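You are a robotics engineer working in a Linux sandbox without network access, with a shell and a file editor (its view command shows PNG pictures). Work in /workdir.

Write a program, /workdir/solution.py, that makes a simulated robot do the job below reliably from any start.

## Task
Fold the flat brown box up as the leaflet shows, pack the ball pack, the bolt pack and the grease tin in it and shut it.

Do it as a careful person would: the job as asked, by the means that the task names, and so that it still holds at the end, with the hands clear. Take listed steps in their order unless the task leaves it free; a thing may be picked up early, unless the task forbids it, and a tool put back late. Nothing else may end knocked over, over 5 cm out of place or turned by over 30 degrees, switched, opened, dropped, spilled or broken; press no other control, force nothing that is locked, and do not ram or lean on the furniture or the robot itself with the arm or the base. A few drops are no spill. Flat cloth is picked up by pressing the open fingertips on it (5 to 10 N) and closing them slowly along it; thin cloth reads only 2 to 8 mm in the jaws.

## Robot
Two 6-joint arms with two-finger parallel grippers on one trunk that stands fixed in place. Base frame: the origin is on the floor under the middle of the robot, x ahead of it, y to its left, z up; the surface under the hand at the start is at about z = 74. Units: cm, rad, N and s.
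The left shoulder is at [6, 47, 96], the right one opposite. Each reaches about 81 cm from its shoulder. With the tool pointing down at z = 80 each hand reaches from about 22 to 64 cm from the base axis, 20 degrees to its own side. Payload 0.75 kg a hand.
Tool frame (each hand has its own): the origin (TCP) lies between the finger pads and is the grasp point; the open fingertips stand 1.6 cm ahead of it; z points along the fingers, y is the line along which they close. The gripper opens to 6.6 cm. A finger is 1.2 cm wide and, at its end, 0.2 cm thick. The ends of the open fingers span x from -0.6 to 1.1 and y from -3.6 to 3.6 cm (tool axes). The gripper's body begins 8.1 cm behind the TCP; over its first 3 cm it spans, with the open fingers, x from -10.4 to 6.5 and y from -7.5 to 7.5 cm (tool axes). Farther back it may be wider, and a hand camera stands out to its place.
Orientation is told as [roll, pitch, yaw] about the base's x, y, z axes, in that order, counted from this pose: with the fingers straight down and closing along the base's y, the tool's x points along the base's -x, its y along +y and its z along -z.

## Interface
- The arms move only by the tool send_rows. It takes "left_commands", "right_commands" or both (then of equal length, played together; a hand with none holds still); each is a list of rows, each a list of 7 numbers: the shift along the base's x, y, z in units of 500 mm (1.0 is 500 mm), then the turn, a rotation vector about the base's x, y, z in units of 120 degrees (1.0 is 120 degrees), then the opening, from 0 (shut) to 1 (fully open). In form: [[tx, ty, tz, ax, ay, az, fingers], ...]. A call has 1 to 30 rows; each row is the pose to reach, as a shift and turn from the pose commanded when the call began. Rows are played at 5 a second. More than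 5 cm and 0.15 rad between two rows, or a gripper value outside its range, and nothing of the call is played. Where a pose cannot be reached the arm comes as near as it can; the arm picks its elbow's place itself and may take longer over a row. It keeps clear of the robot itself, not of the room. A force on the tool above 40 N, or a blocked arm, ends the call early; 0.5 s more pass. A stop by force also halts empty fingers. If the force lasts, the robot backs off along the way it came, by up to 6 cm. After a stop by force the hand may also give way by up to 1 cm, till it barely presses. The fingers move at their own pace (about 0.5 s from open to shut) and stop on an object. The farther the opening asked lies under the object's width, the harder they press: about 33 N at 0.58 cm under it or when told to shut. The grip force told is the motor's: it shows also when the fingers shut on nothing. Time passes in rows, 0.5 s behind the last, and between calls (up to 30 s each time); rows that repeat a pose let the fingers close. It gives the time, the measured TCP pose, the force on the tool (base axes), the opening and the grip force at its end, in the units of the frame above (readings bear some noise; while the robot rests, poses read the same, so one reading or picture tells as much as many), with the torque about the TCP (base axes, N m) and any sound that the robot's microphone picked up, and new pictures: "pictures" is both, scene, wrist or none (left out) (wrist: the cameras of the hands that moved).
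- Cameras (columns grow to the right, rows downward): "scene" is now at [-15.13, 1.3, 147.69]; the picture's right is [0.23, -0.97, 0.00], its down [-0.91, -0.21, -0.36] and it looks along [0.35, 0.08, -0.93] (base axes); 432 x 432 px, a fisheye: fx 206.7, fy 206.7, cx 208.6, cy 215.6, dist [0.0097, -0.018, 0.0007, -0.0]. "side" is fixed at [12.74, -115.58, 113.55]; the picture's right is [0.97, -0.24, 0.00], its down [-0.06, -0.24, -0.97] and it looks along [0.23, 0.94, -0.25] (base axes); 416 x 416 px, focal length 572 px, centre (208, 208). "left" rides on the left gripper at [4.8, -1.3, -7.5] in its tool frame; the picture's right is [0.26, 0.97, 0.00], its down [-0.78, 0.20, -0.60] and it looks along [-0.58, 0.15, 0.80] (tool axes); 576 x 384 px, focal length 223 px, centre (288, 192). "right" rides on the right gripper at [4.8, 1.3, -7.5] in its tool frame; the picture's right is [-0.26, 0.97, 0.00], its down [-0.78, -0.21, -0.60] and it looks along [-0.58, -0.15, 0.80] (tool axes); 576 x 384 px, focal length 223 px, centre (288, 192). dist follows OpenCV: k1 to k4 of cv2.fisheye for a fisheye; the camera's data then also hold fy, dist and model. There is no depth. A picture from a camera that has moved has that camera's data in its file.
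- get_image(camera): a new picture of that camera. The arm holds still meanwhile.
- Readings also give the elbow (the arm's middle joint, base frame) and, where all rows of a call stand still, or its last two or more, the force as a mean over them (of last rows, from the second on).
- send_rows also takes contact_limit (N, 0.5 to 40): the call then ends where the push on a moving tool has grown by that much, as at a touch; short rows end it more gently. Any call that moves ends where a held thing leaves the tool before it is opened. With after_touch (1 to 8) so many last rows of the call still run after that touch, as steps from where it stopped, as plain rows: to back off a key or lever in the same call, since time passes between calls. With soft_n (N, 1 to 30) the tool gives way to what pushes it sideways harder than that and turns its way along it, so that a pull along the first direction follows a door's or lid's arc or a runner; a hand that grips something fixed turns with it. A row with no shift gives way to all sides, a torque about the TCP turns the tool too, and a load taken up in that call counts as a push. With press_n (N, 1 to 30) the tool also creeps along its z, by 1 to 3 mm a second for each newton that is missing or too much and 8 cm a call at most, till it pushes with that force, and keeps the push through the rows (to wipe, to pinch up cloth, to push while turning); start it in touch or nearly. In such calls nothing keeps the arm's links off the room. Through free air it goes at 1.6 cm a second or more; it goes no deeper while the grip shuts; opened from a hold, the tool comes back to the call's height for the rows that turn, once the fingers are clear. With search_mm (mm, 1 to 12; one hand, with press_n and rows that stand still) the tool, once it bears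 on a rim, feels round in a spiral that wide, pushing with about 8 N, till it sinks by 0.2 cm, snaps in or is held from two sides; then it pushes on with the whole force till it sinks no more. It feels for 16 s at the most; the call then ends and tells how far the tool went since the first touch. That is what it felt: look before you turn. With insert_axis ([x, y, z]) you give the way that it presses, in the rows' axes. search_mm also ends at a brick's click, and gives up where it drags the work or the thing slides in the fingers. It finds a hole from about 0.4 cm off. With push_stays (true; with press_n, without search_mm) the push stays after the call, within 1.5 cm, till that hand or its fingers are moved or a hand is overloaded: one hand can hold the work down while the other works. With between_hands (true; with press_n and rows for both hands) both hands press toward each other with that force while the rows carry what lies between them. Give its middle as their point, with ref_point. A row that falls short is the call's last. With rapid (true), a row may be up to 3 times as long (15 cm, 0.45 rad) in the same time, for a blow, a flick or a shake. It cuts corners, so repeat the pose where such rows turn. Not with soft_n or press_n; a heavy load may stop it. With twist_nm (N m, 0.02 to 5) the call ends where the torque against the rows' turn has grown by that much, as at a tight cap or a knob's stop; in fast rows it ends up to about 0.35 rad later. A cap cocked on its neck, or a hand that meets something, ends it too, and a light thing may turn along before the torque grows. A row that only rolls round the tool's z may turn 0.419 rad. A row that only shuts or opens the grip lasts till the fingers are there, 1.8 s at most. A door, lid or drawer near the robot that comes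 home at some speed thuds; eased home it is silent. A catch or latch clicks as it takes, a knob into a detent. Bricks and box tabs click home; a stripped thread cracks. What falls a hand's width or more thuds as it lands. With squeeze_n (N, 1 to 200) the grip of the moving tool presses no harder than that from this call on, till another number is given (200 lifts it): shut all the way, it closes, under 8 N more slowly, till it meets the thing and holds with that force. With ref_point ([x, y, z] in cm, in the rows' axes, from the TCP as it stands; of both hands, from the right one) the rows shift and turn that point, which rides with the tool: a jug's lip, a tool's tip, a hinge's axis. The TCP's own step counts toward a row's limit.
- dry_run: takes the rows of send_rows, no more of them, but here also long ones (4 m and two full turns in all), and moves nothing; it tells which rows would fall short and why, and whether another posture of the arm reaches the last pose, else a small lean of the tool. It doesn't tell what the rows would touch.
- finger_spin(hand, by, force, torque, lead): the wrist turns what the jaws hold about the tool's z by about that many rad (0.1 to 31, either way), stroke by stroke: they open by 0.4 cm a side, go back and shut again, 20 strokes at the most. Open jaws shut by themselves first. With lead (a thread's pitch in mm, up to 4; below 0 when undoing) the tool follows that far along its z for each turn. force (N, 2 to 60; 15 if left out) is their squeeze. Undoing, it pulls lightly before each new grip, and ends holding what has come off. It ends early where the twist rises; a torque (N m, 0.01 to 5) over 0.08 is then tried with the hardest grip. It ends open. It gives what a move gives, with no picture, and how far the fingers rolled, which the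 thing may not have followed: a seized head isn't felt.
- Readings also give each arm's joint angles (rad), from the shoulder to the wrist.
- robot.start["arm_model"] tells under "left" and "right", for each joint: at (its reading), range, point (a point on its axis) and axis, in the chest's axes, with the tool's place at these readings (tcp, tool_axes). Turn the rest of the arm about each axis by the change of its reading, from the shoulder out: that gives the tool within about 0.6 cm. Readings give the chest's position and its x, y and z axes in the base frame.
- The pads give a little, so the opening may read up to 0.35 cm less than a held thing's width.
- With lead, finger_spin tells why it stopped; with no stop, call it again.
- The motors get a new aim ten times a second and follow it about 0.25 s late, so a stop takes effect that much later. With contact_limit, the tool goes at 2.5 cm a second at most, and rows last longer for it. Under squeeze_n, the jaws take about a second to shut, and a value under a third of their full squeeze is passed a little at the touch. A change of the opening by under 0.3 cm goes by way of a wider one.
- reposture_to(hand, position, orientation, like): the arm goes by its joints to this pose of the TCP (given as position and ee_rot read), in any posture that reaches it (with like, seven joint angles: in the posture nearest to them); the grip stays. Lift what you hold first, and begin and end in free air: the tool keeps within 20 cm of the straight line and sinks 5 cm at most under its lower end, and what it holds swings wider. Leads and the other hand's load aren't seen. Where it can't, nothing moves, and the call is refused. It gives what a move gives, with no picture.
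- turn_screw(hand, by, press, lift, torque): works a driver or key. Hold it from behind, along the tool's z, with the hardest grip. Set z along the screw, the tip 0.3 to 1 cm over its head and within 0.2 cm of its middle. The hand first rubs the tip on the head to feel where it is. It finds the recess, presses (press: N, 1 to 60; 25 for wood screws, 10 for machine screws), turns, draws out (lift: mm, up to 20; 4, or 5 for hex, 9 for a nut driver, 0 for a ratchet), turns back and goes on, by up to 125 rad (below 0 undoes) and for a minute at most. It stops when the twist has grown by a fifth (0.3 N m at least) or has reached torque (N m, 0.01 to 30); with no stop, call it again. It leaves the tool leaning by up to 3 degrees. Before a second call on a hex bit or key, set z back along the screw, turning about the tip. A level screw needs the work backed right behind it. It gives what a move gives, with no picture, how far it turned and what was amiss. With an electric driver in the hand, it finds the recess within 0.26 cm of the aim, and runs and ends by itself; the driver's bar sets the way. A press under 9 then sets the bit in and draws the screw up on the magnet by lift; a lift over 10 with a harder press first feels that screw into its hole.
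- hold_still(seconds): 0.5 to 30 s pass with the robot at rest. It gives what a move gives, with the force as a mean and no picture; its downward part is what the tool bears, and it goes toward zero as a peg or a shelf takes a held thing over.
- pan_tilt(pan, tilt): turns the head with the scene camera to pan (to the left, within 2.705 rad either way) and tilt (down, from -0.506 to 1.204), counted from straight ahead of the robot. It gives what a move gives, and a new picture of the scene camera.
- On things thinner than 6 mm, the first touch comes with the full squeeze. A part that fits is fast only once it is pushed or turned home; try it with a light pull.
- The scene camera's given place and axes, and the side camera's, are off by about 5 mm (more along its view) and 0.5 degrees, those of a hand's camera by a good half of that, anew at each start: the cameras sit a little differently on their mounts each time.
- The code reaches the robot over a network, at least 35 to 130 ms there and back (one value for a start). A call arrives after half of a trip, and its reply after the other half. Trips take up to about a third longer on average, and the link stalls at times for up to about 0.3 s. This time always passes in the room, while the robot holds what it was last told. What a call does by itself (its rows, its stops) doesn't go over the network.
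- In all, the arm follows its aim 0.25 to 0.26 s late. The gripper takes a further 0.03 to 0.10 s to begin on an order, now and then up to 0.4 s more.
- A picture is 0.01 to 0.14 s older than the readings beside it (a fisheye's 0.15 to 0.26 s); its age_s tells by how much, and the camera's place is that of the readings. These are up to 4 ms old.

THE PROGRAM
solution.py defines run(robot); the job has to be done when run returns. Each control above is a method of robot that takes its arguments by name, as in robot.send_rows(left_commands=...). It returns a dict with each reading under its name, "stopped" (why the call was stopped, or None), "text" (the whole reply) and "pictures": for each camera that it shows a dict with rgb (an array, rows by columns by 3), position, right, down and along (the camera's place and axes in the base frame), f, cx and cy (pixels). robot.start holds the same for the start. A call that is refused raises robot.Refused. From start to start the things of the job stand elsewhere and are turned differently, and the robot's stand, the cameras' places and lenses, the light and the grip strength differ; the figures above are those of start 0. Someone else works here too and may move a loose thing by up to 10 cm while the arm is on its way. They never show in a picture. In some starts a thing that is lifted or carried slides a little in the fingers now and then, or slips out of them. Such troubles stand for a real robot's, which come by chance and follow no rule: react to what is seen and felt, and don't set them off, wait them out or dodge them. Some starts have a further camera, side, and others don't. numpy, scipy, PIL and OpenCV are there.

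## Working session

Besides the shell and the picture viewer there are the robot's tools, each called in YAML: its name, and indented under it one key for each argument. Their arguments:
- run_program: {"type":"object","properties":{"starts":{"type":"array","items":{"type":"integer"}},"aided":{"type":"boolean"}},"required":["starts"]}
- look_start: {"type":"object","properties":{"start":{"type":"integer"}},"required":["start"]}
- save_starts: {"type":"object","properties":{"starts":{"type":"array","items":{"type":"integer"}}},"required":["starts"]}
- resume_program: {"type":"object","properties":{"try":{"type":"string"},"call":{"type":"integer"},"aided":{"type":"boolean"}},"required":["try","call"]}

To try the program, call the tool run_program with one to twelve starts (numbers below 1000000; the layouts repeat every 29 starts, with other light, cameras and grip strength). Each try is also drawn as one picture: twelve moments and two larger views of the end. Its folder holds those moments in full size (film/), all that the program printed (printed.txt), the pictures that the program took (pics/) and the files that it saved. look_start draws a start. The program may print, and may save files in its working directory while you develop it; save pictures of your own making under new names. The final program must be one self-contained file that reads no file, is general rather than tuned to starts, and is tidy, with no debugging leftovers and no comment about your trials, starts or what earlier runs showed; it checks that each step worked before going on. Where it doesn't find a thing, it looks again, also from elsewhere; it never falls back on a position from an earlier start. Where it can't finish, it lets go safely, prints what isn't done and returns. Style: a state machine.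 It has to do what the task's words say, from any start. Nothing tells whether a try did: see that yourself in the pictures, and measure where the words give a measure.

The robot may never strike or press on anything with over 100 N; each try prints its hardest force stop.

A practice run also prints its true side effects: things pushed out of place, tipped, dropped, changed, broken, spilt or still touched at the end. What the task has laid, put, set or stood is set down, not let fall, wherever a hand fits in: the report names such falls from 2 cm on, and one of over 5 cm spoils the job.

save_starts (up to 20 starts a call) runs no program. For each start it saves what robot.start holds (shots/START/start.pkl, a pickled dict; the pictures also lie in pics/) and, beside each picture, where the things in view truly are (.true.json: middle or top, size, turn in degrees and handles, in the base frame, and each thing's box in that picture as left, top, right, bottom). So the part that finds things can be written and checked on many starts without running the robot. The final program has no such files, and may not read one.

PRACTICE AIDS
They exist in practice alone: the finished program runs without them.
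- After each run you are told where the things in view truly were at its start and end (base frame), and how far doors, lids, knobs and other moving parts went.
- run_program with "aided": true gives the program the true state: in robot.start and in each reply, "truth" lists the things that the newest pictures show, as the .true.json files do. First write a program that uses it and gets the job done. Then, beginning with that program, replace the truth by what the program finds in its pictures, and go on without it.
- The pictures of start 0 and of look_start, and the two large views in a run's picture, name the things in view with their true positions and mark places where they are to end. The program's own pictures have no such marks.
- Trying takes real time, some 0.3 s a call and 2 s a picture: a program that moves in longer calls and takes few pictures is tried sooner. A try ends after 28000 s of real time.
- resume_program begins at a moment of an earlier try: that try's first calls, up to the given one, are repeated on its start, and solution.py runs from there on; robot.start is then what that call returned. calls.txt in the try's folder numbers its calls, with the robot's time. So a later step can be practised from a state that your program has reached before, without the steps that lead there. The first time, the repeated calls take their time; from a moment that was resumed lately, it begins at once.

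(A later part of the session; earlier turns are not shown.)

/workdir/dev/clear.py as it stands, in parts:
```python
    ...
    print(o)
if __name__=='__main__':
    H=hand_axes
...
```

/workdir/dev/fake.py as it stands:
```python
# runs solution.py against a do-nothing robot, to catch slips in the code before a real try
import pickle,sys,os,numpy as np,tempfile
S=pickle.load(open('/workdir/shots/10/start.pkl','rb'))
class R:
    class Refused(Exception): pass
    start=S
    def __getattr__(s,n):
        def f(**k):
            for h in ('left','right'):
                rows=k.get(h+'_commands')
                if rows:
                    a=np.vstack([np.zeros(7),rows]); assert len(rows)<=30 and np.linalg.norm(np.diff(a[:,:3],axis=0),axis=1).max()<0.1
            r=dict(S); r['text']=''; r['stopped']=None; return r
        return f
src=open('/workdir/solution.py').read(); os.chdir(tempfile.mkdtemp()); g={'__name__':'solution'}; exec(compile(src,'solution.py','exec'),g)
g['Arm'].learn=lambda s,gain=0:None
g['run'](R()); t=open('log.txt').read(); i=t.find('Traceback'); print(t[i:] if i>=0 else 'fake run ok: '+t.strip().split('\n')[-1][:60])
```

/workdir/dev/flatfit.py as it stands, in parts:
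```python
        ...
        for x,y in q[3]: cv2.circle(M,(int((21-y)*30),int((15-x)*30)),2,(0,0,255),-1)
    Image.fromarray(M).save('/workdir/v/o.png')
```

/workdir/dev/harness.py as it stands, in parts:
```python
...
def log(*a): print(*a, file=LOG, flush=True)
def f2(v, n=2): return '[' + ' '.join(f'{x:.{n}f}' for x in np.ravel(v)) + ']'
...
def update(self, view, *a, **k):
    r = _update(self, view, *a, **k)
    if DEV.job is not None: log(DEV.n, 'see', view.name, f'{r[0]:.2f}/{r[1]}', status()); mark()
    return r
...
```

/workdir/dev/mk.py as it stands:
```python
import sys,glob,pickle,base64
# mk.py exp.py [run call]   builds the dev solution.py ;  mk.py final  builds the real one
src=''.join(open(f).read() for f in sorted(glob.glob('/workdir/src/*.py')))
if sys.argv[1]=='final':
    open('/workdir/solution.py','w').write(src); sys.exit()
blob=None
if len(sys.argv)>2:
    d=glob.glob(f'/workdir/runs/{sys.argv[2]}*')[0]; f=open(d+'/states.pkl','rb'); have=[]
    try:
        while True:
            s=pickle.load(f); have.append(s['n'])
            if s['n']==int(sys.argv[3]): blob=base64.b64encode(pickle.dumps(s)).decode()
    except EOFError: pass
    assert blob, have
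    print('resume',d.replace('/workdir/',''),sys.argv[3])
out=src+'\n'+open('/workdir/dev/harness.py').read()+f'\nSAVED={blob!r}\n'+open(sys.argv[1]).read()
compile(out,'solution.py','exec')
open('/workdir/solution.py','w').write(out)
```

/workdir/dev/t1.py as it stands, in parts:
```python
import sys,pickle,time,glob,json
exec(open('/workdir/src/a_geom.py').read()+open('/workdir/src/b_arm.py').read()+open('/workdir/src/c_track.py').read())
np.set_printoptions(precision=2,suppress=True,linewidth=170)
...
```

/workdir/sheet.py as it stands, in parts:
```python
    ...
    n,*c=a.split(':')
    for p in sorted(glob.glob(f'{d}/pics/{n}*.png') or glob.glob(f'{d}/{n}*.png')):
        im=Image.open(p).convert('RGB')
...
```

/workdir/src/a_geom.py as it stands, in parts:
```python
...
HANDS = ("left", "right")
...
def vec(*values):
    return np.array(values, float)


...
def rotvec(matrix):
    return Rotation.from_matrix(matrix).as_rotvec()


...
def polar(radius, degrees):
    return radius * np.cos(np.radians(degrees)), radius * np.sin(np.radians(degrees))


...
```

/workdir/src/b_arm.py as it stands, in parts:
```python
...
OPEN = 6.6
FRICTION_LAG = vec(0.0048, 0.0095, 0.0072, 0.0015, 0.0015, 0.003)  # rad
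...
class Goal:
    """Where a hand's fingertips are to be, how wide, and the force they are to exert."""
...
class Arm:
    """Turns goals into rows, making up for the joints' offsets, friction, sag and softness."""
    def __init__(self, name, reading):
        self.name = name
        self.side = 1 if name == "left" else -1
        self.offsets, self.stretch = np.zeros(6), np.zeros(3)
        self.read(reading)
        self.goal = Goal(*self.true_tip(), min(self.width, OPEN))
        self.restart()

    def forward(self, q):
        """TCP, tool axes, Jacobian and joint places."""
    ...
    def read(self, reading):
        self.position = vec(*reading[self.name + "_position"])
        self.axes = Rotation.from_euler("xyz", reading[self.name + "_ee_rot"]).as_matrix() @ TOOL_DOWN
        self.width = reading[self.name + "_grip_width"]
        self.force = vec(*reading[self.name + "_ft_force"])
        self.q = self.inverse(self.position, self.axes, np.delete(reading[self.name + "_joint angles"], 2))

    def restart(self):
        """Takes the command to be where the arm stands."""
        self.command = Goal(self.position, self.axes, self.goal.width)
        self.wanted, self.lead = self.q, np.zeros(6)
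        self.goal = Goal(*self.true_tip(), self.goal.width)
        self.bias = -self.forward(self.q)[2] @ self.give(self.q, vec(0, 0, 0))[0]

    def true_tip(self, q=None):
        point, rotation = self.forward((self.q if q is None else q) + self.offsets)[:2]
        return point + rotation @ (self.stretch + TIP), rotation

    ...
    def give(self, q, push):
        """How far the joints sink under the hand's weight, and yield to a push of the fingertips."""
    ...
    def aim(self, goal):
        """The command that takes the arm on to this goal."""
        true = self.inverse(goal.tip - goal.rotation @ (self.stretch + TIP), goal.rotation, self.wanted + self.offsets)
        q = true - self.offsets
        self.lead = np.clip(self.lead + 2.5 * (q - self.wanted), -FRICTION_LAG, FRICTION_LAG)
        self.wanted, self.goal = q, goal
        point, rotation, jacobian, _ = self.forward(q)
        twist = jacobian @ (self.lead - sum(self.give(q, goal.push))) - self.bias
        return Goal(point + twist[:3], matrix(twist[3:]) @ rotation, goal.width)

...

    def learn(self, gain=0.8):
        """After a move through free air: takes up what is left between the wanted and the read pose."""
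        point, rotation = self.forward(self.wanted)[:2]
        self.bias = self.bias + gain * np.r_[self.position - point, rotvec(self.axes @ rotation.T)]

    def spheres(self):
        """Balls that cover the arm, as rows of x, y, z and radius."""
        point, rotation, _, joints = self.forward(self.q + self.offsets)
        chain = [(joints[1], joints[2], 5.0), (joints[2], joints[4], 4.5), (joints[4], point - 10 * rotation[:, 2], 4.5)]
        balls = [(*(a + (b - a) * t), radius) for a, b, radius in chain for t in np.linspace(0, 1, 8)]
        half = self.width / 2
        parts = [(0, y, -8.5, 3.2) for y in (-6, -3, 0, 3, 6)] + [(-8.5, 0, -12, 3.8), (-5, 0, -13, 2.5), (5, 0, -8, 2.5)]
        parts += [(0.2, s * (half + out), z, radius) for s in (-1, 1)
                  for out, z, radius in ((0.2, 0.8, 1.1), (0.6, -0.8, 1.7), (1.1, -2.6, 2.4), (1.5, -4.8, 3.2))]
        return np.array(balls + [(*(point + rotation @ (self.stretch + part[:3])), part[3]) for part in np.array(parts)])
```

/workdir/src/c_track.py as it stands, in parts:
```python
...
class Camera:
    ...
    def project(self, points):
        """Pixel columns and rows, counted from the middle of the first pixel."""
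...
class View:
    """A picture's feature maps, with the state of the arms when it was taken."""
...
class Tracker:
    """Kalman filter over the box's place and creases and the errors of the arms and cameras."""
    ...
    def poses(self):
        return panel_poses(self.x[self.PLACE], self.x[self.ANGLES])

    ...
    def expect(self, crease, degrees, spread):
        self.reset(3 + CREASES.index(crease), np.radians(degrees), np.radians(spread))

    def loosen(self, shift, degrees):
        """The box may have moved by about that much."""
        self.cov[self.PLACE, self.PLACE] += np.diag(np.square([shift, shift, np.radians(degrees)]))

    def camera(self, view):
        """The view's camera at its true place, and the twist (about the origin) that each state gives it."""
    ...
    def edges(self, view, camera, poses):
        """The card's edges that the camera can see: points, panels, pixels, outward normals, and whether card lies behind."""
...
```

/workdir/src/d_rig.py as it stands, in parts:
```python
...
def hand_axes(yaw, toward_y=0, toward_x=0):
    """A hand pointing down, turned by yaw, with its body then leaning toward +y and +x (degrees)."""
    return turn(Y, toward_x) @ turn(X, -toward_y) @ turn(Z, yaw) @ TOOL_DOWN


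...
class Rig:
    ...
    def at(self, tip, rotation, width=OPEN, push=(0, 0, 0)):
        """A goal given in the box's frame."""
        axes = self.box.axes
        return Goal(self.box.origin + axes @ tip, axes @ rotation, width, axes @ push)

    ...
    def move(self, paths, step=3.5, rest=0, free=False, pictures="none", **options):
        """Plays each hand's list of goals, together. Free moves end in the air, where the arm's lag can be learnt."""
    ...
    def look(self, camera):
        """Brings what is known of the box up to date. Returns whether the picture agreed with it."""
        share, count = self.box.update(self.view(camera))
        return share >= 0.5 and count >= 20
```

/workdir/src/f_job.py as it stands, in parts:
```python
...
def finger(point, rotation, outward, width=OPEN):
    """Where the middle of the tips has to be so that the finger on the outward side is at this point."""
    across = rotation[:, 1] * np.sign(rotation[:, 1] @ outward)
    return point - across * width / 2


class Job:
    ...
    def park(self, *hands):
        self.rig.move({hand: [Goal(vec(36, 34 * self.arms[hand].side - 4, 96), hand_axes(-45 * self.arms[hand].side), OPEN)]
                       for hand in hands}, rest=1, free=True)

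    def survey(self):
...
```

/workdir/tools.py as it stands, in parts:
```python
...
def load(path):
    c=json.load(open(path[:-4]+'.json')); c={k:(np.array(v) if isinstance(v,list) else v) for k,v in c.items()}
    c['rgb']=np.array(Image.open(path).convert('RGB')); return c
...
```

resume_program:
  try: "runs/011_start10"
  call: 11
  aided: true

```text
start 10: the program ran to its end; ended at 63 s after 42 calls; force stops 0; side effects: kit box is still touched; picture: runs/012_start10/film.png
truly, at the start (base frame, cm): flat brown box middle [37.2, -9.1, 74.1], turned -178.0 degrees; ball pack middle [41.8, 13.8, 75.0], turned -167.0 degrees; flat brown box inside top [37.2, -9.2, 74.3], turned -178.0 degrees; bolt pack middle [51.6, 19.8, 75.0], turned 133.0 degrees; grease tin middle [34.9, 24.9, 75.0], turned 126.0 degrees; flat brown box right side middle [25.9, -9.4, 74.1], turned to -0.0 degrees (shut 90.0, open 0.0); flat brown box right front ear middle [25.7, 1.4, 74.1], turned to -0.0 degrees (shut 90.0, open 0.0); flat brown box front wall middle [36.9, 1.7, 74.1], turned to -0.0 degrees (shut 90.0, open 0.0); flat brown box wall top middle [36.9, 4.7, 74.1], turned to -0.0 degrees (shut 90.0, open 0.0); flat brown box inner wall middle [36.8, 7.7, 74.1], turned to -0.0 degrees (shut 90.0, open 0.0); flat brown box right back ear middle [26.2, -20.1, 74.1], turned to 0.0 degrees (shut 90.0, open 0.0); flat brown box back wall middle [37.5, -19.9, 74.1], turned to -0.0 degrees (shut 90.0, open 0.0); flat brown box left side middle [48.6, -8.8, 74.1], turned to -0.0 degrees (shut 90.0, open 0.0); flat brown box left front ear middle [48.2, 2.0, 74.1], turned to -0.0 degrees (shut 90.0, open 0.0); masking tape middle [72.0, 24.0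, 75.2], turned -90.0 degrees; flat brown box left back ear middle [48.8, -19.5, 74.1], turned to 0.0 degrees (shut 90.0, open 0.0)
truly, at the end (base frame, cm): flat brown box middle [37.1, -9.3, 74.1], turned -179.0 degrees; ball pack middle [41.8, 13.8, 75.0], turned -167.0 degrees; flat brown box inside top [37.1, -9.4, 74.3], turned -179.0 degrees; bolt pack middle [51.6, 19.8, 75.0], turned 133.0 degrees; grease tin middle [34.9, 24.9, 75.0], turned 126.0 degrees; flat brown box left back ear middle [48.5, -19.9, 74.2], turned to 0.0 degrees (shut 90.0, open 0.0); flat brown box left side middle [48.4, -9.1, 74.2], turned to -0.0 degrees (shut 90.0, open 0.0); flat brown box right side middle [25.8, -9.4, 74.2], turned to 0.2 degrees (shut 90.0, open 0.0); flat brown box back wall middle [37.2, -20.1, 74.1], turned to 0.1 degrees (shut 90.0, open 0.0); flat brown box front wall middle [37.0, 1.6, 74.2], turned to 0.0 degrees (shut 90.0, open 0.0); flat brown box right back ear middle [25.9, -20.1, 74.2], turned to 0.1 degrees (shut 90.0, open 0.0); flat brown box right front ear middle [25.7, 1.4, 74.2], turned to 0.0 degrees (shut 90.0, open 0.0); flat brown box wall top middle [37.0, 4.6, 74.2], turned to -0.0 degrees (shut 90.0, open 0.0); flat brown box left lid wing middle [47.6, -30.6, 74.2], turned to -0.0 degrees (shut 90.0, open 0.0); flat brown box left front ear middle [48.3, 1.6, 74.2], turned to -0.0 degrees (shut 90.0, open 0.0); flat brown box inner wall middle [36.9, 7.5, 74.2], turned to -0.0 degrees (shut 90.0, open 0.0)
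truly, parts that move: flat brown box right side turns from 90 (shut) to 0 (open) degrees: -0 at the start, -0 to 0.2 on the way, 0.2 at the end; flat brown box right front ear turns from 90 (shut) to 0 (open) degrees: -0 at the start, -0 to -0 on the way, 0 at the end; flat brown box front wall turns from 90 (shut) to 0 (open) degrees: -0 at the start, -0 to -0 on the way, 0 at the end; flat brown box wall top turns from 90 (shut) to 0 (open) degrees: -0 at the start, -0 to -0 on the way, -0 at the end; flat brown box inner wall turns from 90 (shut) to 0 (open) degrees: -0 at the start, -0 to -0 on the way, -0 at the end; flat brown box right back ear turns from 90 (shut) to 0 (open) degrees: 0 at the start, 0 to 0.1 on the way, 0.1 at the end; flat brown box back wall turns from 90 (shut) to 0 (open) degrees: -0 at the start, -0 to 0.1 on the way, 0.1 at the end; flat brown box left side turns from 90 (shut) to 0 (open) degrees: -0 at the start, -0 to 7.9 on the way, -0 at the end
```

```bash
cd /workdir && cat runs/012*/log.txt | cut -c1-250
```

```text
12 t=16 |l [-3.18 -0.63 1.95] d[-0.18 -0.13 -0.05] e0.2 F[-4 7 3] w6.60
13 t=18 |l [-3.24 -0.60 0.59] d[-0.24 -0.10 0.03] e0.2 F[-2 2 24] w6.60
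---- A 7 15 5 0.4
14 t=18 |r [11.80 -5.14 2.51] d[0.08 -0.14 -0.03] e0.4 F[-2 -0 1] w6.61
15 see right 0.82/65 est[37.0 -8.9] 2.3 T[37.2 -9.1 74.1] 2
16 t=21 |r [10.70 -4.98 0.46] d[0.03 0.02 -0.07] e0.3 F[9 1 1] w6.61
17 t=22 |r [10.59 -5.07 0.91] d[-0.08 -0.07 -0.43] e0.4 F[8 -1 -4] w6.61
      est[37.0 -8.9] 2.3 T[37.2 -9.1 74.1] 1 FS=-0/4
18 t=23 |r [11.35 -4.74 1.17] d[-0.17 0.26 0.03] e0.5 F[-7 -4 1] w6.61
      est[37.0 -8.9] 2.3 T[37.2 -9.1 74.1] 1
---- B 7 0 5 0.4
19 t=24 |r [11.69 -4.80 2.51] d[-0.03 0.20 0.11] e0.8 F[-7 -5 2] w6.61
20 see right 0.99/112 est[36.9 -9.0] 2.0 T[37.2 -9.1 74.1] 1
21 t=27 |r [10.65 -4.89 0.30] d[-0.02 0.11 -0.10] e0.6 F[12 4 2] w6.61
22 t=28 |r [10.60 -4.96 0.71] d[-0.08 0.04 -0.49] e0.6 F[10 2 -5] w6.61
      est[36.9 -9.0] 2.0 T[37.2 -9.1 74.1] 1 FS=-0/4
23 t=29 |r [11.47 -4.86 0.94] d[-0.06 0.14 -0.06] e0.3 F[-8 -5 1] w6.61
      est[36.9 -9.0] 2.0 T[37.2 -9.2 74.1] 1
---- C 3 0 5 0.4
24 t=30 |r [11.58 -5.10 1.60] d[-0.12 -0.10 -0.57] e0.6 F[9 5 -3] w6.61
25 see right 0.99/104 est[36.9 -9.0] 1.6 T[37.2 -9.2 74.1] 1
26 t=32 |r [10.62 -5.04 0.06] d[-0.04 -0.04 -0.11] e0.5 F[11 2 -3] w6.61
27 t=33 |r [10.54 -5.10 0.77] d[-0.11 -0.10 -0.20] e0.7 F[11 4 -5] w6.61
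      est[36.9 -9.0] 1.6 T[37.2 -9.2 74.1] 1 FS=-0/7
28 t=34 |r [11.48 -4.87 1.16] d[-0.03 0.13 0.39] e0.4 F[-7 -5 2] w6.61
      est[36.9 -9.0] 1.6 T[37.2 -9.2 74.1] 1
---- D 16 5 5 0.4
29 t=35 |r [12.17 -5.09 3.32] d[0.34 -0.09 0.37] e0.9 F[-10 -5 1] w6.61
30 see right 0.98/125 est[36.9 -9.0] 1.5 T[37.2 -9.2 74.1] 1
31 t=38 |r [10.72 -5.07 0.92] d[-0.06 -0.07 -0.03] e0.2 F[14 3 -0] w6.61
32 t=39 |r [10.68 -5.08 1.37] d[-0.09 -0.08 -0.38] e0.4 F[8 1 -4] w6.61
      est[36.9 -9.0] 1.5 T[37.2 -9.2 74.1] 1 FS=-0/5
33 t=40 |r [11.34 -4.83 1.74] d[-0.29 0.17 0.18] e0.3 F[-9 -5 2] w6.61
      est[36.9 -9.0] 1.5 T[37.2 -9.2 74.1] 1
---- F 7 0 10 0.4
34 t=41 |r [11.37 -4.80 2.05] d[-0.35 0.20 -0.35] e0.8 F[9 7 -3] w6.61
35 see right 1.00/112 est[36.9 -9.0] 1.3 T[37.2 -9.2 74.1] 1
36 t=44 |r [10.57 -4.97 0.33] d[-0.10 0.03 -0.07] e0.8 F[16 2 -0] w6.61
37 t=45 |r [10.53 -5.00 0.93] d[-0.14 -0.00 -0.27] e0.9 F[14 0 -4] w6.61
      est[36.9 -9.0] 1.3 T[37.2 -9.2 74.1] 1 FS=-0/7
38 t=46 |r [11.44 -4.85 1.44] d[-0.09 0.15 0.44] e0.4 F[-8 -6 2] w6.61
      est[36.9 -9.0] 1.3 T[37.1 -9.2 74.1] 1
---- G 7 0 2.5 0.4
39 t=46 |r [11.75 -4.96 2.28] d[0.02 0.04 -0.13] e0.1 F[-1 1 -3] w6.61
40 see right 0.99/112 est[36.9 -9.0] 1.2 T[37.1 -9.2 74.1] 1
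41 t=49 |r [10.64 -5.19 0.33] d[-0.04 -0.19 -0.07] e0.3 F[11 5 -4] w6.61
42 t=50 |r [10.58 -5.20 1.02] d[-0.10 -0.20 -0.18] e0.3 F[6 2 -5] w6.61
      est[36.9 -9.0] 1.2 T[37.1 -9.2 74.1] 1 FS=-0/8
43 t=51 |r [11.46 -5.00 1.55] d[-0.07 0.00 0.55] e0.6 F[-8 -4 3] w6.61
      est[36.9 -9.0] 1.2 T[37.1 -9.2 74.1] 1
---- H 7 0 5 1.0
44 t=52 |r [11.76 -5.08 2.48] d[0.03 -0.08 0.07] e0.2 F[0 -0 -3] w6.61
45 see right 0.99/111 est[36.9 -9.0] 1.2 T[37.1 -9.2 74.1] 1
46 t=55 |r [10.61 -5.18 0.33] d[-0.06 -0.18 -0.07] e0.7 F[14 5 -3] w6.61
47 t=56 |r [10.56 -5.20 1.05] d[-0.12 -0.20 -0.15] e0.6 F[9 -1 -4] w6.61
      est[36.9 -9.0] 1.2 T[37.1 -9.2 74.1] 1 FS=-0/8
48 t=56 |r [11.43 -4.86 1.48] d[-0.09 0.14 0.48] e0.6 F[-7 -5 2] w6.61
      est[36.9 -9.0] 1.2 T[37.1 -9.2 74.1] 1
---- I 7 30 5 0.4
49 t=58 |r [11.75 -5.15 2.71] d[0.02 -0.15 0.04] e0.9 F[7 3 -2] w6.61
50 see right 0.91/61 est[36.8 -9.1] 1.1 T[37.1 -9.2 74.1] 1
51 t=61 |r [10.68 -5.26 0.59] d[0.00 -0.26 -0.07] e0.3 F[7 0 -2] w6.61
52 t=62 |r [10.60 -5.30 1.25] d[-0.07 -0.30 -0.21] e0.3 F[12 1 -5] w6.61
      est[36.8 -9.1] 1.1 T[37.1 -9.3 74.1] 1 FS=-0/8
53 t=62 |r [11.39 -4.76 1.65] d[-0.13 0.24 0.39] e0.7 F[-7 -2 3] w6.61
      est[36.8 -9.1] 1.1 T[37.1 -9.3 74.1] 1
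END 53 t=62 est[36.8 -9.1] 1.1 T[37.1 -9.3 74.1] 1
```

```bash
cd /workdir && python3 - <<'EOF'
p='src/b_arm.py'; s=open(p).read()
s=s.replace('''        self.lead = np.clip(self.lead + 2.5 * (q - self.wanted), -FRICTION_LAG, FRICTION_LAG)
''','''        self.lead = np.clip(self.lead + 6 * (q - self.wanted) / FRICTION_LAG, -1, 1)
''').replace("twist = jacobian @ (self.lead - sum(self.give(q, goal.push))) - self.bias","twist = jacobian @ (self.lead * self.lag - sum(self.give(q, goal.push)) - self.bias)")
a=s.index('    def learn('); b=s.index('    def spheres')
s=s[:a]+'''    def learn(self):
        """After a move through free air: learns each joint's bias and friction lag from where it came to rest."""
        for k in np.flatnonzero(np.abs(self.lead) == 1):
            effect, doubt = vec(1, -self.lead[k]), self.doubt[k] + np.diag([0.0012 ** 2, 0])
            gain = doubt @ effect / (effect @ doubt @ effect + 0.0012 ** 2)
            error = np.clip(self.q[k] - self.wanted[k], -0.02, 0.02)
            self.bias[k], self.lag[k] = self.bias[k] + gain[0] * error, max(self.lag[k] + gain[1] * error, 0)
            self.doubt[k] = doubt - np.outer(gain, effect @ doubt)
        self.wanted = self.q

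'''+s[b:]
s=s.replace('''        self.bias = -self.forward(self.q)[2] @ self.give(self.q, vec(0, 0, 0))[0]
''','')
s=s.replace('''        self.offsets, self.stretch = np.zeros(6), np.zeros(3)
''','''        self.offsets, self.stretch = np.zeros(6), np.zeros(3)
        self.bias, self.lag = np.zeros(6), FRICTION_LAG.copy()
        self.doubt = np.array([np.diag([0.004, 0.3 * lag]) ** 2 for lag in FRICTION_LAG])
''')
open(p,'w').write(s)
p='dev/fake.py'; s=open(p).read(); s=s.replace("lambda s,gain=0:None","lambda s:None"); open(p,'w').write(s)
p='src/f_job.py'; s=open(p).read()
s=s.replace('''    """Where the middle of the tips has to be so that the finger on the outward side is at this point."""
    across = rotation[:, 1] * np.sign(rotation[:, 1] @ outward)
    return point - across * width / 2
''','''    """Where the middle of the tips has to be so that the finger on the outward side has its lowest corner at this point."""
    across = rotation[:, 1] * np.sign(rotation[:, 1] @ outward)
    return point - across * width / 2 + Z * 0.52 * abs(rotation[2, 0])
''')
open(p,'w').write(s)
EOF
cat > dev/e7.py <<'EOF'
def wall(j,s,name,lean):
    g=j.rig; at=g.at; u=s*X
    Rl=hand_axes(-90,33); Rr=hand_axes(-90,-lean,6*s)
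    P=lambda x,z,push=0,down=0: at(finger(vec(s*x,-5.5,z),Rr,u),Rr,OPEN,-push*u-down*Z)
    H=lambda z,f=0: at((-s*1.0,0.5,z+0.28),Rl,OPEN,-f*Z)
    g.move({'left':[H(3),H(1.8)],'right':[P(15,8),P(15,2)]},rest=1,free=True)
    j.box.loosen(0.3,1); g.look('left'); g.look('right')
    g.move({'left':[H(0.28),H(0.28,8),H(0.28,16)],'right':[P(14.8,1),P(14.8,0),P(14.7,0,0,2)]},step=.6)
    g.move({'right':[P(13.95,0,1,2),P(13.95,0,5,1),P(13.95,0.8,5,-1),P(13.6,1.8,4,-1),P(12.6,2.8,3)]},step=.6,pictures='wrist')
    arc=lambda a,r=4.2,**k: P(8.65+polar(r,a)[0],0.28+polar(r,a)[1],**k)
    g.move({'right':[P(9,3.4)]},step=1.5,pictures='wrist')
    g.move({'right':[arc(120),arc(145)]},step=1.5,pictures='wrist')
    g.move({'right':[arc(168,down=3)]},step=1.5,rest=1,pictures='both')
    g.move({'right':[arc(145),arc(120),arc(95),P(9.8,4.5),P(10.5,8)],'left':[H(0.28,16)]*4+[H(8)]},step=1.5,rest=1,pictures='both',free=True)
    j.box.expect(name,88,10); j.box.loosen(0.3,1); g.look('right'); g.look('left')
def experiment(j):
    j.survey()
    wall(j,1,'far side',20)
    wall(j,-1,'near side',12)
    j.park(*HANDS); j.rig.look('scene')
EOF
python3 dev/mk.py dev/e7.py && python3 dev/fake.py
```

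```text
fake run ok: END 32 t=0 est[36.5 -8.8] 2.5 FS=73 NS=88
```

run_program:
  starts: [2]
  aided: true

```text
start 2: the program ran to its end; ended at 49 s after 32 calls; force stops 0; side effects: none; picture: runs/013_start2/film.png
truly, at the start (base frame, cm): flat brown box middle [40.1, -5.7, 74.1], turned -174.0 degrees; ball pack middle [46.1, 25.2, 75.0], turned -84.0 degrees; flat brown box inside top [40.1, -5.9, 74.3], turned -174.0 degrees; bolt pack middle [58.5, 23.0, 75.0], turned -61.0 degrees; grease tin middle [33.4, 19.5, 75.0], turned -3.0 degrees; flat brown box right side middle [28.9, -6.8, 74.1], turned to -0.0 degrees (shut 90.0, open 0.0); flat brown box right front ear middle [27.8, 3.9, 74.1], turned to -0.0 degrees (shut 90.0, open 0.0); flat brown box right back ear middle [29.9, -17.5, 74.1], turned to 0.0 degrees (shut 90.0, open 0.0); flat brown box front wall middle [39.1, 5.1, 74.1], turned to -0.0 degrees (shut 90.0, open 0.0); flat brown box back wall middle [41.2, -16.5, 74.1], turned to -0.0 degrees (shut 90.0, open 0.0); flat brown box wall top middle [38.8, 8.1, 74.1], turned to -0.0 degrees (shut 90.0, open 0.0); flat brown box inner wall middle [38.5, 11.0, 74.1], turned to -0.0 degrees (shut 90.0, open 0.0); flat brown box right lid wing middle [32.1, -28.1, 74.1], turned to 0.0 degrees (shut 90.0, open 0.0); flat brown box left side middle [51.4, -4.6, 74.1], turned to -0.0 degrees (shut 90.0, open 0.0); flat brown box lid middle [42.2, -26.7, 74.1], turned to 0.0 degrees (shut 90.0, open 0.0); flat brown box left front ear middle [50.3, 6.1, 74.1], turned to -0.0 degrees (shut 90.0, open 0.0)
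truly, at the end (base frame, cm): flat brown box middle [39.5, -4.1, 74.1], turned -174.0 degrees; ball pack middle [46.1, 25.2, 75.0], turned -84.0 degrees; flat brown box inside top [39.5, -4.3, 74.3], turned -174.0 degrees; bolt pack middle [58.5, 23.0, 75.0], turned -61.0 degrees; grease tin middle [33.4, 19.5, 75.0], turned -3.0 degrees; flat brown box lid flap middle [42.6, -34.9, 74.1], turned to 0.0 degrees (shut 90.0, open 0.0); flat brown box right lid wing middle [31.5, -26.5, 74.2], turned to 0.0 degrees (shut 90.0, open 0.0); flat brown box lid middle [41.6, -25.2, 74.1], turned to -0.0 degrees (shut 90.0, open 0.0); flat brown box inner wall middle [37.7, 12.5, 74.2], turned to -0.0 degrees (shut 90.0, open 0.0); flat brown box left lid wing middle [51.9, -24.4, 74.2], turned to 0.0 degrees (shut 90.0, open 0.0); flat brown box wall top middle [38.0, 9.6, 74.2], turned to -0.0 degrees (shut 90.0, open 0.0); flat brown box right back ear middle [29.3, -16.0, 74.2], turned to 0.3 degrees (shut 90.0, open 0.0); flat brown box back wall middle [40.6, -14.9, 74.1], turned to 0.0 degrees (shut 90.0, open 0.0); flat brown box front wall middle [38.4, 6.6, 74.2], turned to 0.2 degrees (shut 90.0, open 0.0); flat brown box left front ear middle [49.6, 7.7, 74.2], turned to 0.1 degrees (shut 90.0, open 0.0); flat brown box right front ear middle [27.1, 5.4, 74.2], turned to 0.0 degrees (shut 90.0, open 0.0)
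truly, parts that move: flat brown box right side turns from 90 (shut) to 0 (open) degrees: -0 at the start, -0 to 0.1 on the way, 0.1 at the end; flat brown box right front ear turns from 90 (shut) to 0 (open) degrees: -0 at the start, -0 to -0 on the way, 0 at the end; flat brown box right back ear turns from 90 (shut) to 0 (open) degrees: 0 at the start, 0 to 0.3 on the way, 0.3 at the end; flat brown box front wall turns from 90 (shut) to 0 (open) degrees: -0 at the start, -0 to 0.3 on the way, 0.2 at the end; flat brown box back wall turns from 90 (shut) to 0 (open) degrees: -0 at the start, -0 to -0 on the way, 0 at the end; flat brown box wall top turns from 90 (shut) to 0 (open) degrees: -0 at the start, -0 to -0 on the way, -0 at the end; flat brown box inner wall turns from 90 (shut) to 0 (open) degrees: -0 at the start, -0 to -0 on the way, -0 at the end; flat brown box right lid wing turns from 90 (shut) to 0 (open) degrees: 0 at the start, 0 to 0 on the way, 0 at the end
```

```bash
cd /workdir && cat runs/013*/log.txt | cut -c1-250
```

```text
1 t=3 |l [36.11 30.05 22.76] d[0.11 0.05 0.76] e1.4 F[5 -2 1] w6.62 |r [35.84 -37.84 22.93] d[-0.16 0.16 0.93] e1.4 F[5 2 -1] w6.58
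2 see scene 0.98/308 est[40.2 -5.4] 5.2 T[40.1 -5.7 74.1] 6
3 t=8 |l [-0.26 11.77 16.42] d[-0.26 -0.23 0.42] e1.8 F[-6 7 -1] w6.62 |r [-0.19 -15.89 16.40] d[-0.19 0.11 0.40] e1.4 F[-5 -3 0] w6.58
4 see left 0.99/67 est[40.0 -5.2] 5.5 T[40.1 -5.7 74.1] 6
5 see right 0.99/88 est[40.0 -5.4] 5.4 T[40.1 -5.7 74.1] 6
6 t=12 |l [-2.97 9.50 7.86] d[0.03 0.50 -0.14] e0.3 F[-1 -1 1] w6.62 |r [4.06 -12.18 7.29] d[-0.94 -0.18 -0.71] e2.5 F[-2 0 2] w6.58
7 see left 0.97/172 est[40.0 -5.3] 5.2 T[40.1 -5.7 74.1] 6
8 see right 0.97/91 est[40.0 -5.3] 5.3 T[40.1 -5.7 74.1] 6
9 t=14 |l [-0.91 0.79 1.94] d[0.09 0.29 -0.14] e0.2 F[-3 5 2] w6.62 |r [11.72 -5.86 2.30] d[-0.00 -0.36 -0.22] e1.8 F[1 0 2] w6.58
10 see left 0.95/100 est[40.0 -5.2] 5.3 T[40.1 -5.7 74.1] 6
11 see right 0.87/60 est[40.0 -5.2] 5.6 T[40.1 -5.7 74.1] 6
12 t=17 |l [-0.82 0.67 0.52] d[0.18 0.17 -0.04] e0.2 F[-1 3 21] w6.62 |r [11.58 -5.86 0.47] d[0.17 -0.36 -0.05] e1.2 F[8 3 -2] w6.58
13 t=20 |r [8.62 -4.98 3.00] d[-0.70 0.52 -0.32] e0.9 F[9 4 -2] w6.58
      est[40.0 -5.2] 5.6 T[40.1 -5.7 74.1] 6
14 t=21 |r [5.79 -5.51 3.92] d[0.07 -0.01 -0.00] e0.9 F[8 5 -2] w6.58
      est[40.0 -5.2] 5.6 T[40.1 -5.7 74.1] 6
15 t=22 |r [2.02 -5.62 3.26] d[0.09 -0.12 0.04] e1.2 F[7 4 -3] w6.58
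      est[40.0 -5.2] 5.6 T[40.1 -5.7 74.1] 6
16 t=24 |r [0.98 -5.95 1.11] d[-0.28 -0.45 -0.56] e1.5 F[1 -0 2] w6.58
      est[40.0 -5.2] 5.6 T[40.1 -5.7 74.1] 6
17 t=28 |r [7.69 -5.33 8.83] d[0.47 0.17 0.31] e1.2 F[1 1 -4] w6.58 |l [-0.88 0.72 7.53] d[0.12 0.22 -0.75] e0.7 F[0 1 -3] w6.62
      est[40.0 -5.2] 5.6 T[39.7 -5.0 74.1] 5
18 see right 0.97/110 est[39.8 -4.7] 4.9 T[39.7 -5.0 74.1] 5 FS=88/0
19 see left 0.85/94 est[39.8 -4.7] 5.0 T[39.7 -5.0 74.1] 5 FS=88/0
20 t=31 |l [0.77 0.45 2.18] d[-0.23 -0.05 0.10] e0.2 F[-5 5 2] w6.62 |r [-12.10 -6.03 2.28] d[-0.38 -0.53 -0.18] e1.7 F[0 0 2] w6.58
21 see left 0.82/75 est[39.8 -4.6] 5.0 T[39.7 -5.0 74.1] 5 FS=88/0
22 see right 0.79/101 est[39.6 -4.8] 5.1 T[39.7 -5.0 74.1] 5 FS=88/0
23 t=33 |l [0.91 0.52 0.49] d[-0.09 0.02 -0.07] e0.5 F[-1 1 20] w6.62 |r [-11.48 -5.83 0.55] d[-0.06 -0.33 0.10] e1.1 F[-7 -7 9] w6.58
24 t=36 |r [-8.23 -5.56 3.84] d[1.09 -0.06 0.59] e1.7 F[-1 0 -2] w6.58
      est[39.6 -4.8] 5.1 T[39.8 -4.9 74.1] 6 FS=88/0
25 t=37 |r [-5.50 -5.58 3.93] d[0.22 -0.08 0.08] e0.9 F[-5 -3 2] w6.58
      est[39.6 -4.8] 5.1 T[39.8 -4.9 74.1] 6 FS=88/0
26 t=39 |r [-1.72 -5.54 3.15] d[0.21 -0.04 0.01] e0.8 F[-4 -3 2] w6.58
      est[39.6 -4.8] 5.1 T[39.8 -4.9 74.1] 6 FS=88/0
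27 t=40 |r [-1.31 -5.70 1.19] d[-0.05 -0.20 -0.42] e0.8 F[-4 -4 2] w6.58
      est[39.6 -4.8] 5.1 T[39.8 -4.9 74.1] 6 FS=88/0
28 t=44 |r [-6.89 -5.60 8.76] d[0.33 -0.10 0.31] e0.8 F[1 -1 -3] w6.58 |l [1.09 0.52 8.11] d[0.09 0.02 -0.17] e0.4 F[0 0 -2] w6.62
      est[39.6 -4.8] 5.1 T[39.5 -4.1 74.1] 6 FS=88/0
29 see right 0.74/81 est[39.4 -4.3] 5.1 T[39.5 -4.1 74.1] 6 FS=95/0 NS=88/0
30 see left 0.94/98 est[39.5 -4.2] 5.2 T[39.5 -4.1 74.1] 6 FS=95/0 NS=91/0
31 t=49 |l [-0.02 34.44 22.72] d[0.40 0.02 0.72] e1.4 F[5 -3 0] w6.62 |r [-6.22 -32.53 22.46] d[0.35 0.77 0.46] e3.7 F[1 -0 -3] w6.58
32 see scene 0.67/235 est[39.6 -3.8] 5.6 T[39.5 -4.1 74.1] 6 FS=94/0 NS=91/0
END 32 t=49 est[39.6 -3.8] 5.6 T[39.5 -4.1 74.1] 6 FS=94/0 NS=91/0
```

```bash
cd /workdir && cat > dev/ov.py <<'EOF'
# ov.py RUN cols width name[:l,t,r,b][@call] ...  pictures with the model drawn in -> v/o.png
import sys,glob,pickle,json
from PIL import Image,ImageDraw
exec(''.join(open(f).read() for f in sorted(glob.glob('/workdir/src/[a-e]*.py'))))
def states(d):
    out={}; f=open(d+'/states.pkl','rb')
    try:
        while True: s=pickle.load(f); out[s['n']]=s
    except EOFError: return out
S0=pickle.load(open('/workdir/shots/10/start.pkl','rb'))
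def rebuild(s):
    arms={h:Arm(h,S0) for h in HANDS}
    for h,dd in s['arms'].items(): arms[h].__dict__.update(pickle.loads(pickle.dumps({k:v for k,v in dd.items() if k not in('goal','command')})))
    tr=Tracker(arms); tr.__dict__.update(pickle.loads(pickle.dumps(s['box']))); return arms,tr
def picture(p):
    j=json.load(open(p[:-4]+'.json')); j['rgb']=np.array(Image.open(p).convert('RGB')); return j
def rundir(r): return glob.glob(f'/workdir/runs/{r}*')[0]
def pics(d):
    """call number -> picture files"""
    return sorted(glob.glob(d+'/pics/*.png'))
if __name__=='__main__':
    d=rundir(sys.argv[1]); cols=int(sys.argv[2]); w=int(sys.argv[3]); ST=states(d); ims=[]
    for a in sys.argv[4:]:
        a,*at=a.split('@'); n,*c=a.split(':'); p=sorted(glob.glob(f'{d}/pics/{n}*.png'))[0]; pic=picture(p); cam=p[:-4].split('_')[-1]
        crop=tuple(map(int,c[0].split(','))) if c else (0,0,*pic['rgb'].shape[1::-1]); k=w/(crop[2]-crop[0])
        im=Image.fromarray((255*(pic['rgb']/255.)**0.75).astype(np.uint8)).crop(crop).resize((w,int(k*(crop[3]-crop[1]))),Image.LANCZOS); D=ImageDraw.Draw(im)
        if at:
            arms,tr=rebuild(ST[int(at[0])]); v=View(cam,pic,arms); C=tr.camera(v)[0]
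            _,_,px,_,oc=tr.edges(v,C,tr.poses())
            for q,o in zip((px+0.5-crop[:2])*k,oc): D.ellipse([q[0]-1,q[1]-1,q[0]+1,q[1]+1],fill=(0,255,255) if o else (0,255,0))
            for h,arm in arms.items():
                t,R=arm.true_tip()
                for s in(-1,1):
                    q=(C.project(np.array([t+R@vec(x,s*arm.width/2,0) for x in(-.5,.5)]))+0.5-crop[:2])*k; D.line(q.ravel().tolist(),fill=(255,0,0))
        if cam in HANDS: im=im.rotate(180)
        ImageDraw.Draw(im).text((3,3),p.split('/')[-1][:-4],fill=(255,255,0)); ims.append(im)
    rows=[ims[i:i+cols] for i in range(0,len(ims),cols)]
    W=Image.new('RGB',(cols*w,sum(max(i.size[1] for i in r) for r in rows))); y=0
    for r in rows:
        for k,i in enumerate(r): W.paste(i,(k*w,y))
        y+=max(i.size[1] for i in r)
    W.save('/workdir/v/o.png')
EOF
ls runs/013*/pics/*.png | xargs -n1 basename | tr '\n' ' '; cat runs/013*/pics/011_right.json; python3 - <<'EOF'
exec(open('/workdir/dev/ov.py').read().split("if __name__")[0])
np.set_printoptions(precision=2,suppress=True,linewidth=170)
ST=states(rundir('013'))
for n in (5,8,11,18,22,30):
    arms,tr=rebuild(ST[n]); sd=np.sqrt(np.diag(tr.cov))
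    for h in ['right']: print(n,h,np.degrees(tr.x[tr.JOINTS[h]]),np.degrees(sd[tr.JOINTS[h]]),tr.x[tr.STRETCH[h]],tr.x[tr.MOUNT[h]],'bias',arms[h].bias*1e3,'lag',arms[h].lag*1e3)
EOF
```

```text
000_left.png 000_right.png 000_scene.png 000_side.png 002_scene.png 004_left.png 005_right.png 008_left.png 009_right.png 011_left.png 012_right.png 015_right.png 016_right.png 017_right.png 019_right.png 019_scene.png 020_left.png 020_right.png 020_scene.png 021_right.png 022_left.png 024_left.png 025_right.png 028_right.png 029_right.png 030_right.png 032_right.png 032_scene.png 033_left.png 033_right.png 033_scene.png 034_right.png 035_left.png 038_scene.png 5 right [ 0.57  0.18 -0.01 -0.54 -0.38 -1.21] [0.73 0.57 0.72 0.73 0.94 1.11] [-0.    0.01  0.04] [-0.05  0.02 -0.06] bias [ -4.8  -16.79  -4.38  14.44   5.19 -10.69] lag [ 1.45 15.09 19.14  0.81  1.36  1.12]
8 right [ 0.65  0.21  0.09 -0.65 -0.61 -0.98] [0.42 0.53 0.67 0.42 0.67 0.75] [-0.02  0.05 -0.04] [-0.06  0.03 -0.06] bias [  5.83 -17.17   5.92   2.52   5.46   0.65] lag [ 5.17 15.2  14.81  1.92  1.4   0.  ]
11 right [ 0.73  0.22  0.13 -0.67 -0.72 -0.77] [0.36 0.52 0.64 0.4  0.66 0.65] [-0.01  0.06 -0.06] [-0.05  0.03 -0.06] bias [  5.83 -18.32   8.47  -9.53   4.82  12.03] lag [ 5.17 15.31 14.45  2.34  1.36  3.  ]
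18 right [ 0.84  0.27  0.19 -0.97 -0.96 -0.74] [0.35 0.49 0.64 0.34 0.6  0.55] [ 0.01  0.08 -0.12] [-0.05  0.03 -0.06] bias [  8.45 -17.41  -1.29 -19.91   2.97  21.35] lag [ 5.49 15.7  11.17  1.19  1.57  1.38]
22 right [ 0.8   0.3  -0.08 -1.07 -0.61 -0.83] [0.32 0.48 0.57 0.3  0.49 0.49] [ 0.01  0.08 -0.03] [-0.05  0.03 -0.06] bias [ 13.21 -18.46   1.87 -31.82  14.48  32.89] lag [ 4.06 15.95 10.52  2.09  2.5   3.28]
30 right [ 0.78  0.34 -0.26 -1.2  -0.38 -0.85] [0.31 0.47 0.55 0.28 0.47 0.48] [0.   0.1  0.02] [-0.05  0.03 -0.06] bias [ 12.15 -21.24   1.87 -41.68  16.29  43.01] lag [ 4.18 15.32 10.52  1.3   2.35  1.88]cat: 'runs/013*/pics/011_right.json': No such file or directory
```

```bash
cd /workdir && python3 dev/ov.py 013 2 800 012_right@11 015_right@13 025_right@22 028_right@24
```

```text
(no output)
```

View /workdir/v/o.png

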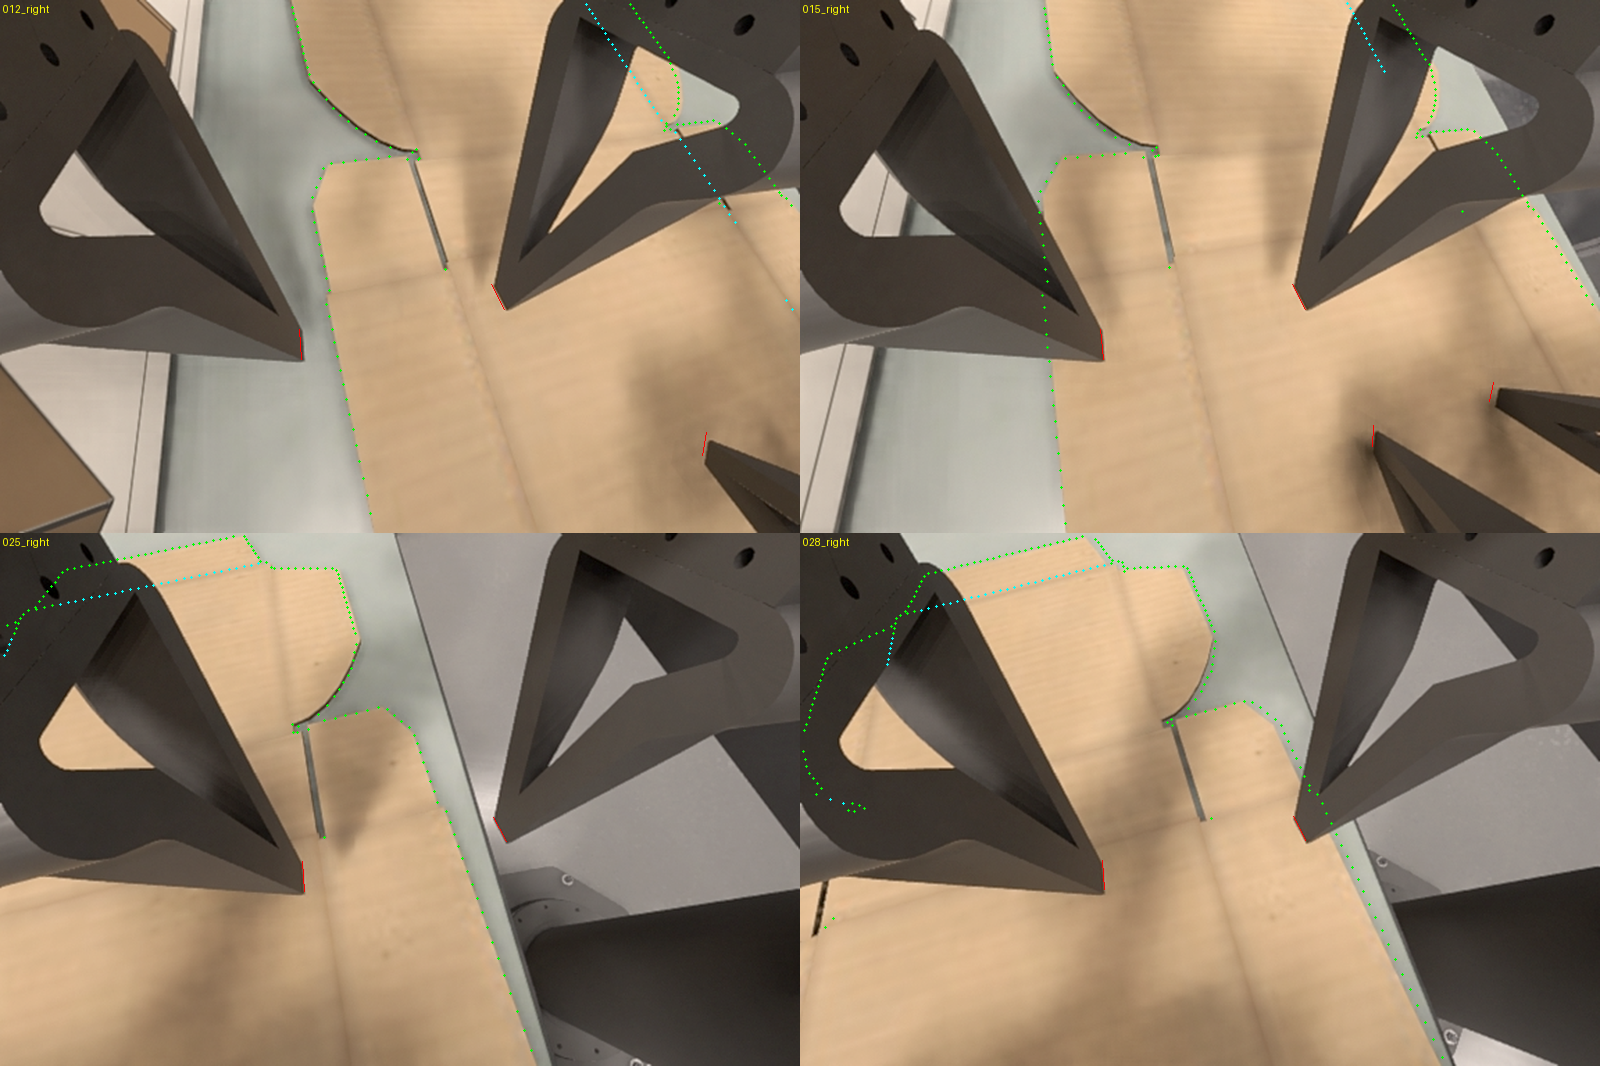

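```bash
cd /workdir && python3 - <<'EOF'
p='src/b_arm.py'; s=open(p).read()
s=s.replace("twist = jacobian @ (self.lead * self.lag - sum(self.give(q, goal.push)) - self.bias)","twist = jacobian @ (self.lead * self.lag - sum(self.give(q, goal.push))) - self.bias")
a=s.index('    def learn('); b=s.index('    def spheres')
s=s[:a]+'''    def learn(self):
        """After a move through free air: learns the command's bias and the joints' lag from where the arm came to rest."""
        point, rotation, jacobian, _ = self.forward(self.wanted)
        error = np.r_[self.position - point, rotvec(self.axes @ rotation.T)]
        drift = 0.6 + 2 * np.linalg.norm(self.q - self.learnt_at)
        self.doubt[:6, :6] += np.diag(np.square(drift * vec(0.08, 0.08, 0.08, 0.003, 0.003, 0.003)))
        stuck = jacobian * self.lag * np.where(np.abs(self.lead) < 1, 0.7, 0.15)
        effect = np.c_[np.eye(6), -jacobian * self.lead]
        noise = stuck @ stuck.T + np.diag(np.square([0.03] * 3 + [0.002] * 3))
        gain = self.doubt @ effect.T @ np.linalg.inv(effect @ self.doubt @ effect.T + noise)
        self.bias, self.lag = self.bias + gain[:6] @ error, np.clip(self.lag + gain[6:] @ error, 0, 2 * FRICTION_LAG)
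        self.doubt = self.doubt - gain @ effect @ self.doubt
        self.wanted = self.learnt_at = self.q

'''+s[b:]
s=s.replace('''        self.bias, self.lag = np.zeros(6), FRICTION_LAG.copy()
        self.doubt = np.array([np.diag([0.004, 0.3 * lag]) ** 2 for lag in FRICTION_LAG])
''','''        self.lag, self.doubt = FRICTION_LAG, np.diag(np.square(np.r_[np.zeros(6), 0.25 * FRICTION_LAG]))
''')
a=s.index('    def restart('); b=s.index('    def true_tip')
s=s[:a]+'''    def restart(self):
        """Takes the command to be what holds the arm where it stands."""
        self.command = Goal(*self.forward(self.q - self.give(self.q, 0 * Z)[0])[:2], self.goal.width)
        self.goal = Goal(*self.true_tip(), self.goal.width)
        self.wanted = self.learnt_at = self.q
        self.lead, self.bias = np.zeros(6), np.zeros(6)
        self.doubt[:6, :6] += np.diag(np.square([0.5] * 3 + [0.015] * 3))

'''+s[b:]
open(p,'w').write(s)
EOF
cat > dev/e7.py <<'EOF'
def wall(j,s,name,lean):
    g=j.rig; at=g.at; u=s*X
    Rl=hand_axes(-90,33); Rr=hand_axes(-90,-lean,7*s)
    P=lambda x,z,push=0,down=0: at(finger(vec(s*x,-5,z),Rr,u),Rr,OPEN,-push*u-down*Z)
    H=lambda z,f=0: at((-s*1.0,0.0,z+0.56),Rl,OPEN,-f*Z)
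    g.move({'left':[H(3),H(1.5)],'right':[P(14.6,8),P(14.6,2)]},rest=1,free=True)
    j.box.loosen(0.3,1); g.look('left'); g.look('right')
    g.move({'left':[H(0.8)],'right':[P(14.5,1)]},step=.6,free=True)
    g.move({'left':[H(0),H(0,8),H(0,16)],'right':[P(14.5,0.3),P(14.5,0),P(14.5,0,0,5)]},step=.6)
    g.move({'right':[P(14.5,0,4,4),P(13.95,0,5,4),P(13.95,0,8,4)]},step=.6)
    g.move({'right':[P(13.95,0,6,0),P(13.95,0.8,5,-1)]},step=.6,pictures='wrist')
    g.move({'right':[P(13.6,1.8,4,-1),P(12.6,2.8,3)]},step=.6,pictures='wrist')
    arc=lambda a,r=4.2,**k: P(8.65+polar(r,a)[0],0.28+polar(r,a)[1],**k)
    g.move({'right':[P(9,3.4)]},step=1.5,pictures='wrist')
    g.move({'right':[arc(120),arc(145)]},step=1.5,pictures='wrist')
    g.move({'right':[arc(168,down=3)]},step=1.5,rest=1,pictures='both')
    g.move({'right':[arc(145),arc(120),arc(95),P(9.8,4.5),P(10.5,8)],'left':[H(0,16)]*3+[H(0),H(8)]},step=1.5,rest=1,pictures='both',free=True)
    j.box.expect(name,88,10); j.box.loosen(0.3,1); g.look('right'); g.look('left')
    for h in HANDS: log(h,f2(j.arms[h].lag*1e3,1),f2(j.arms[h].bias,3))
def experiment(j):
    j.survey()
    wall(j,1,'far side',20)
    wall(j,-1,'near side',12)
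    j.park(*HANDS); j.rig.look('scene')
EOF
python3 dev/mk.py dev/e7.py && python3 dev/fake.py
```

```text
fake run ok: END 38 t=0 est[36.5 -8.8] 2.5 FS=73 NS=88
```

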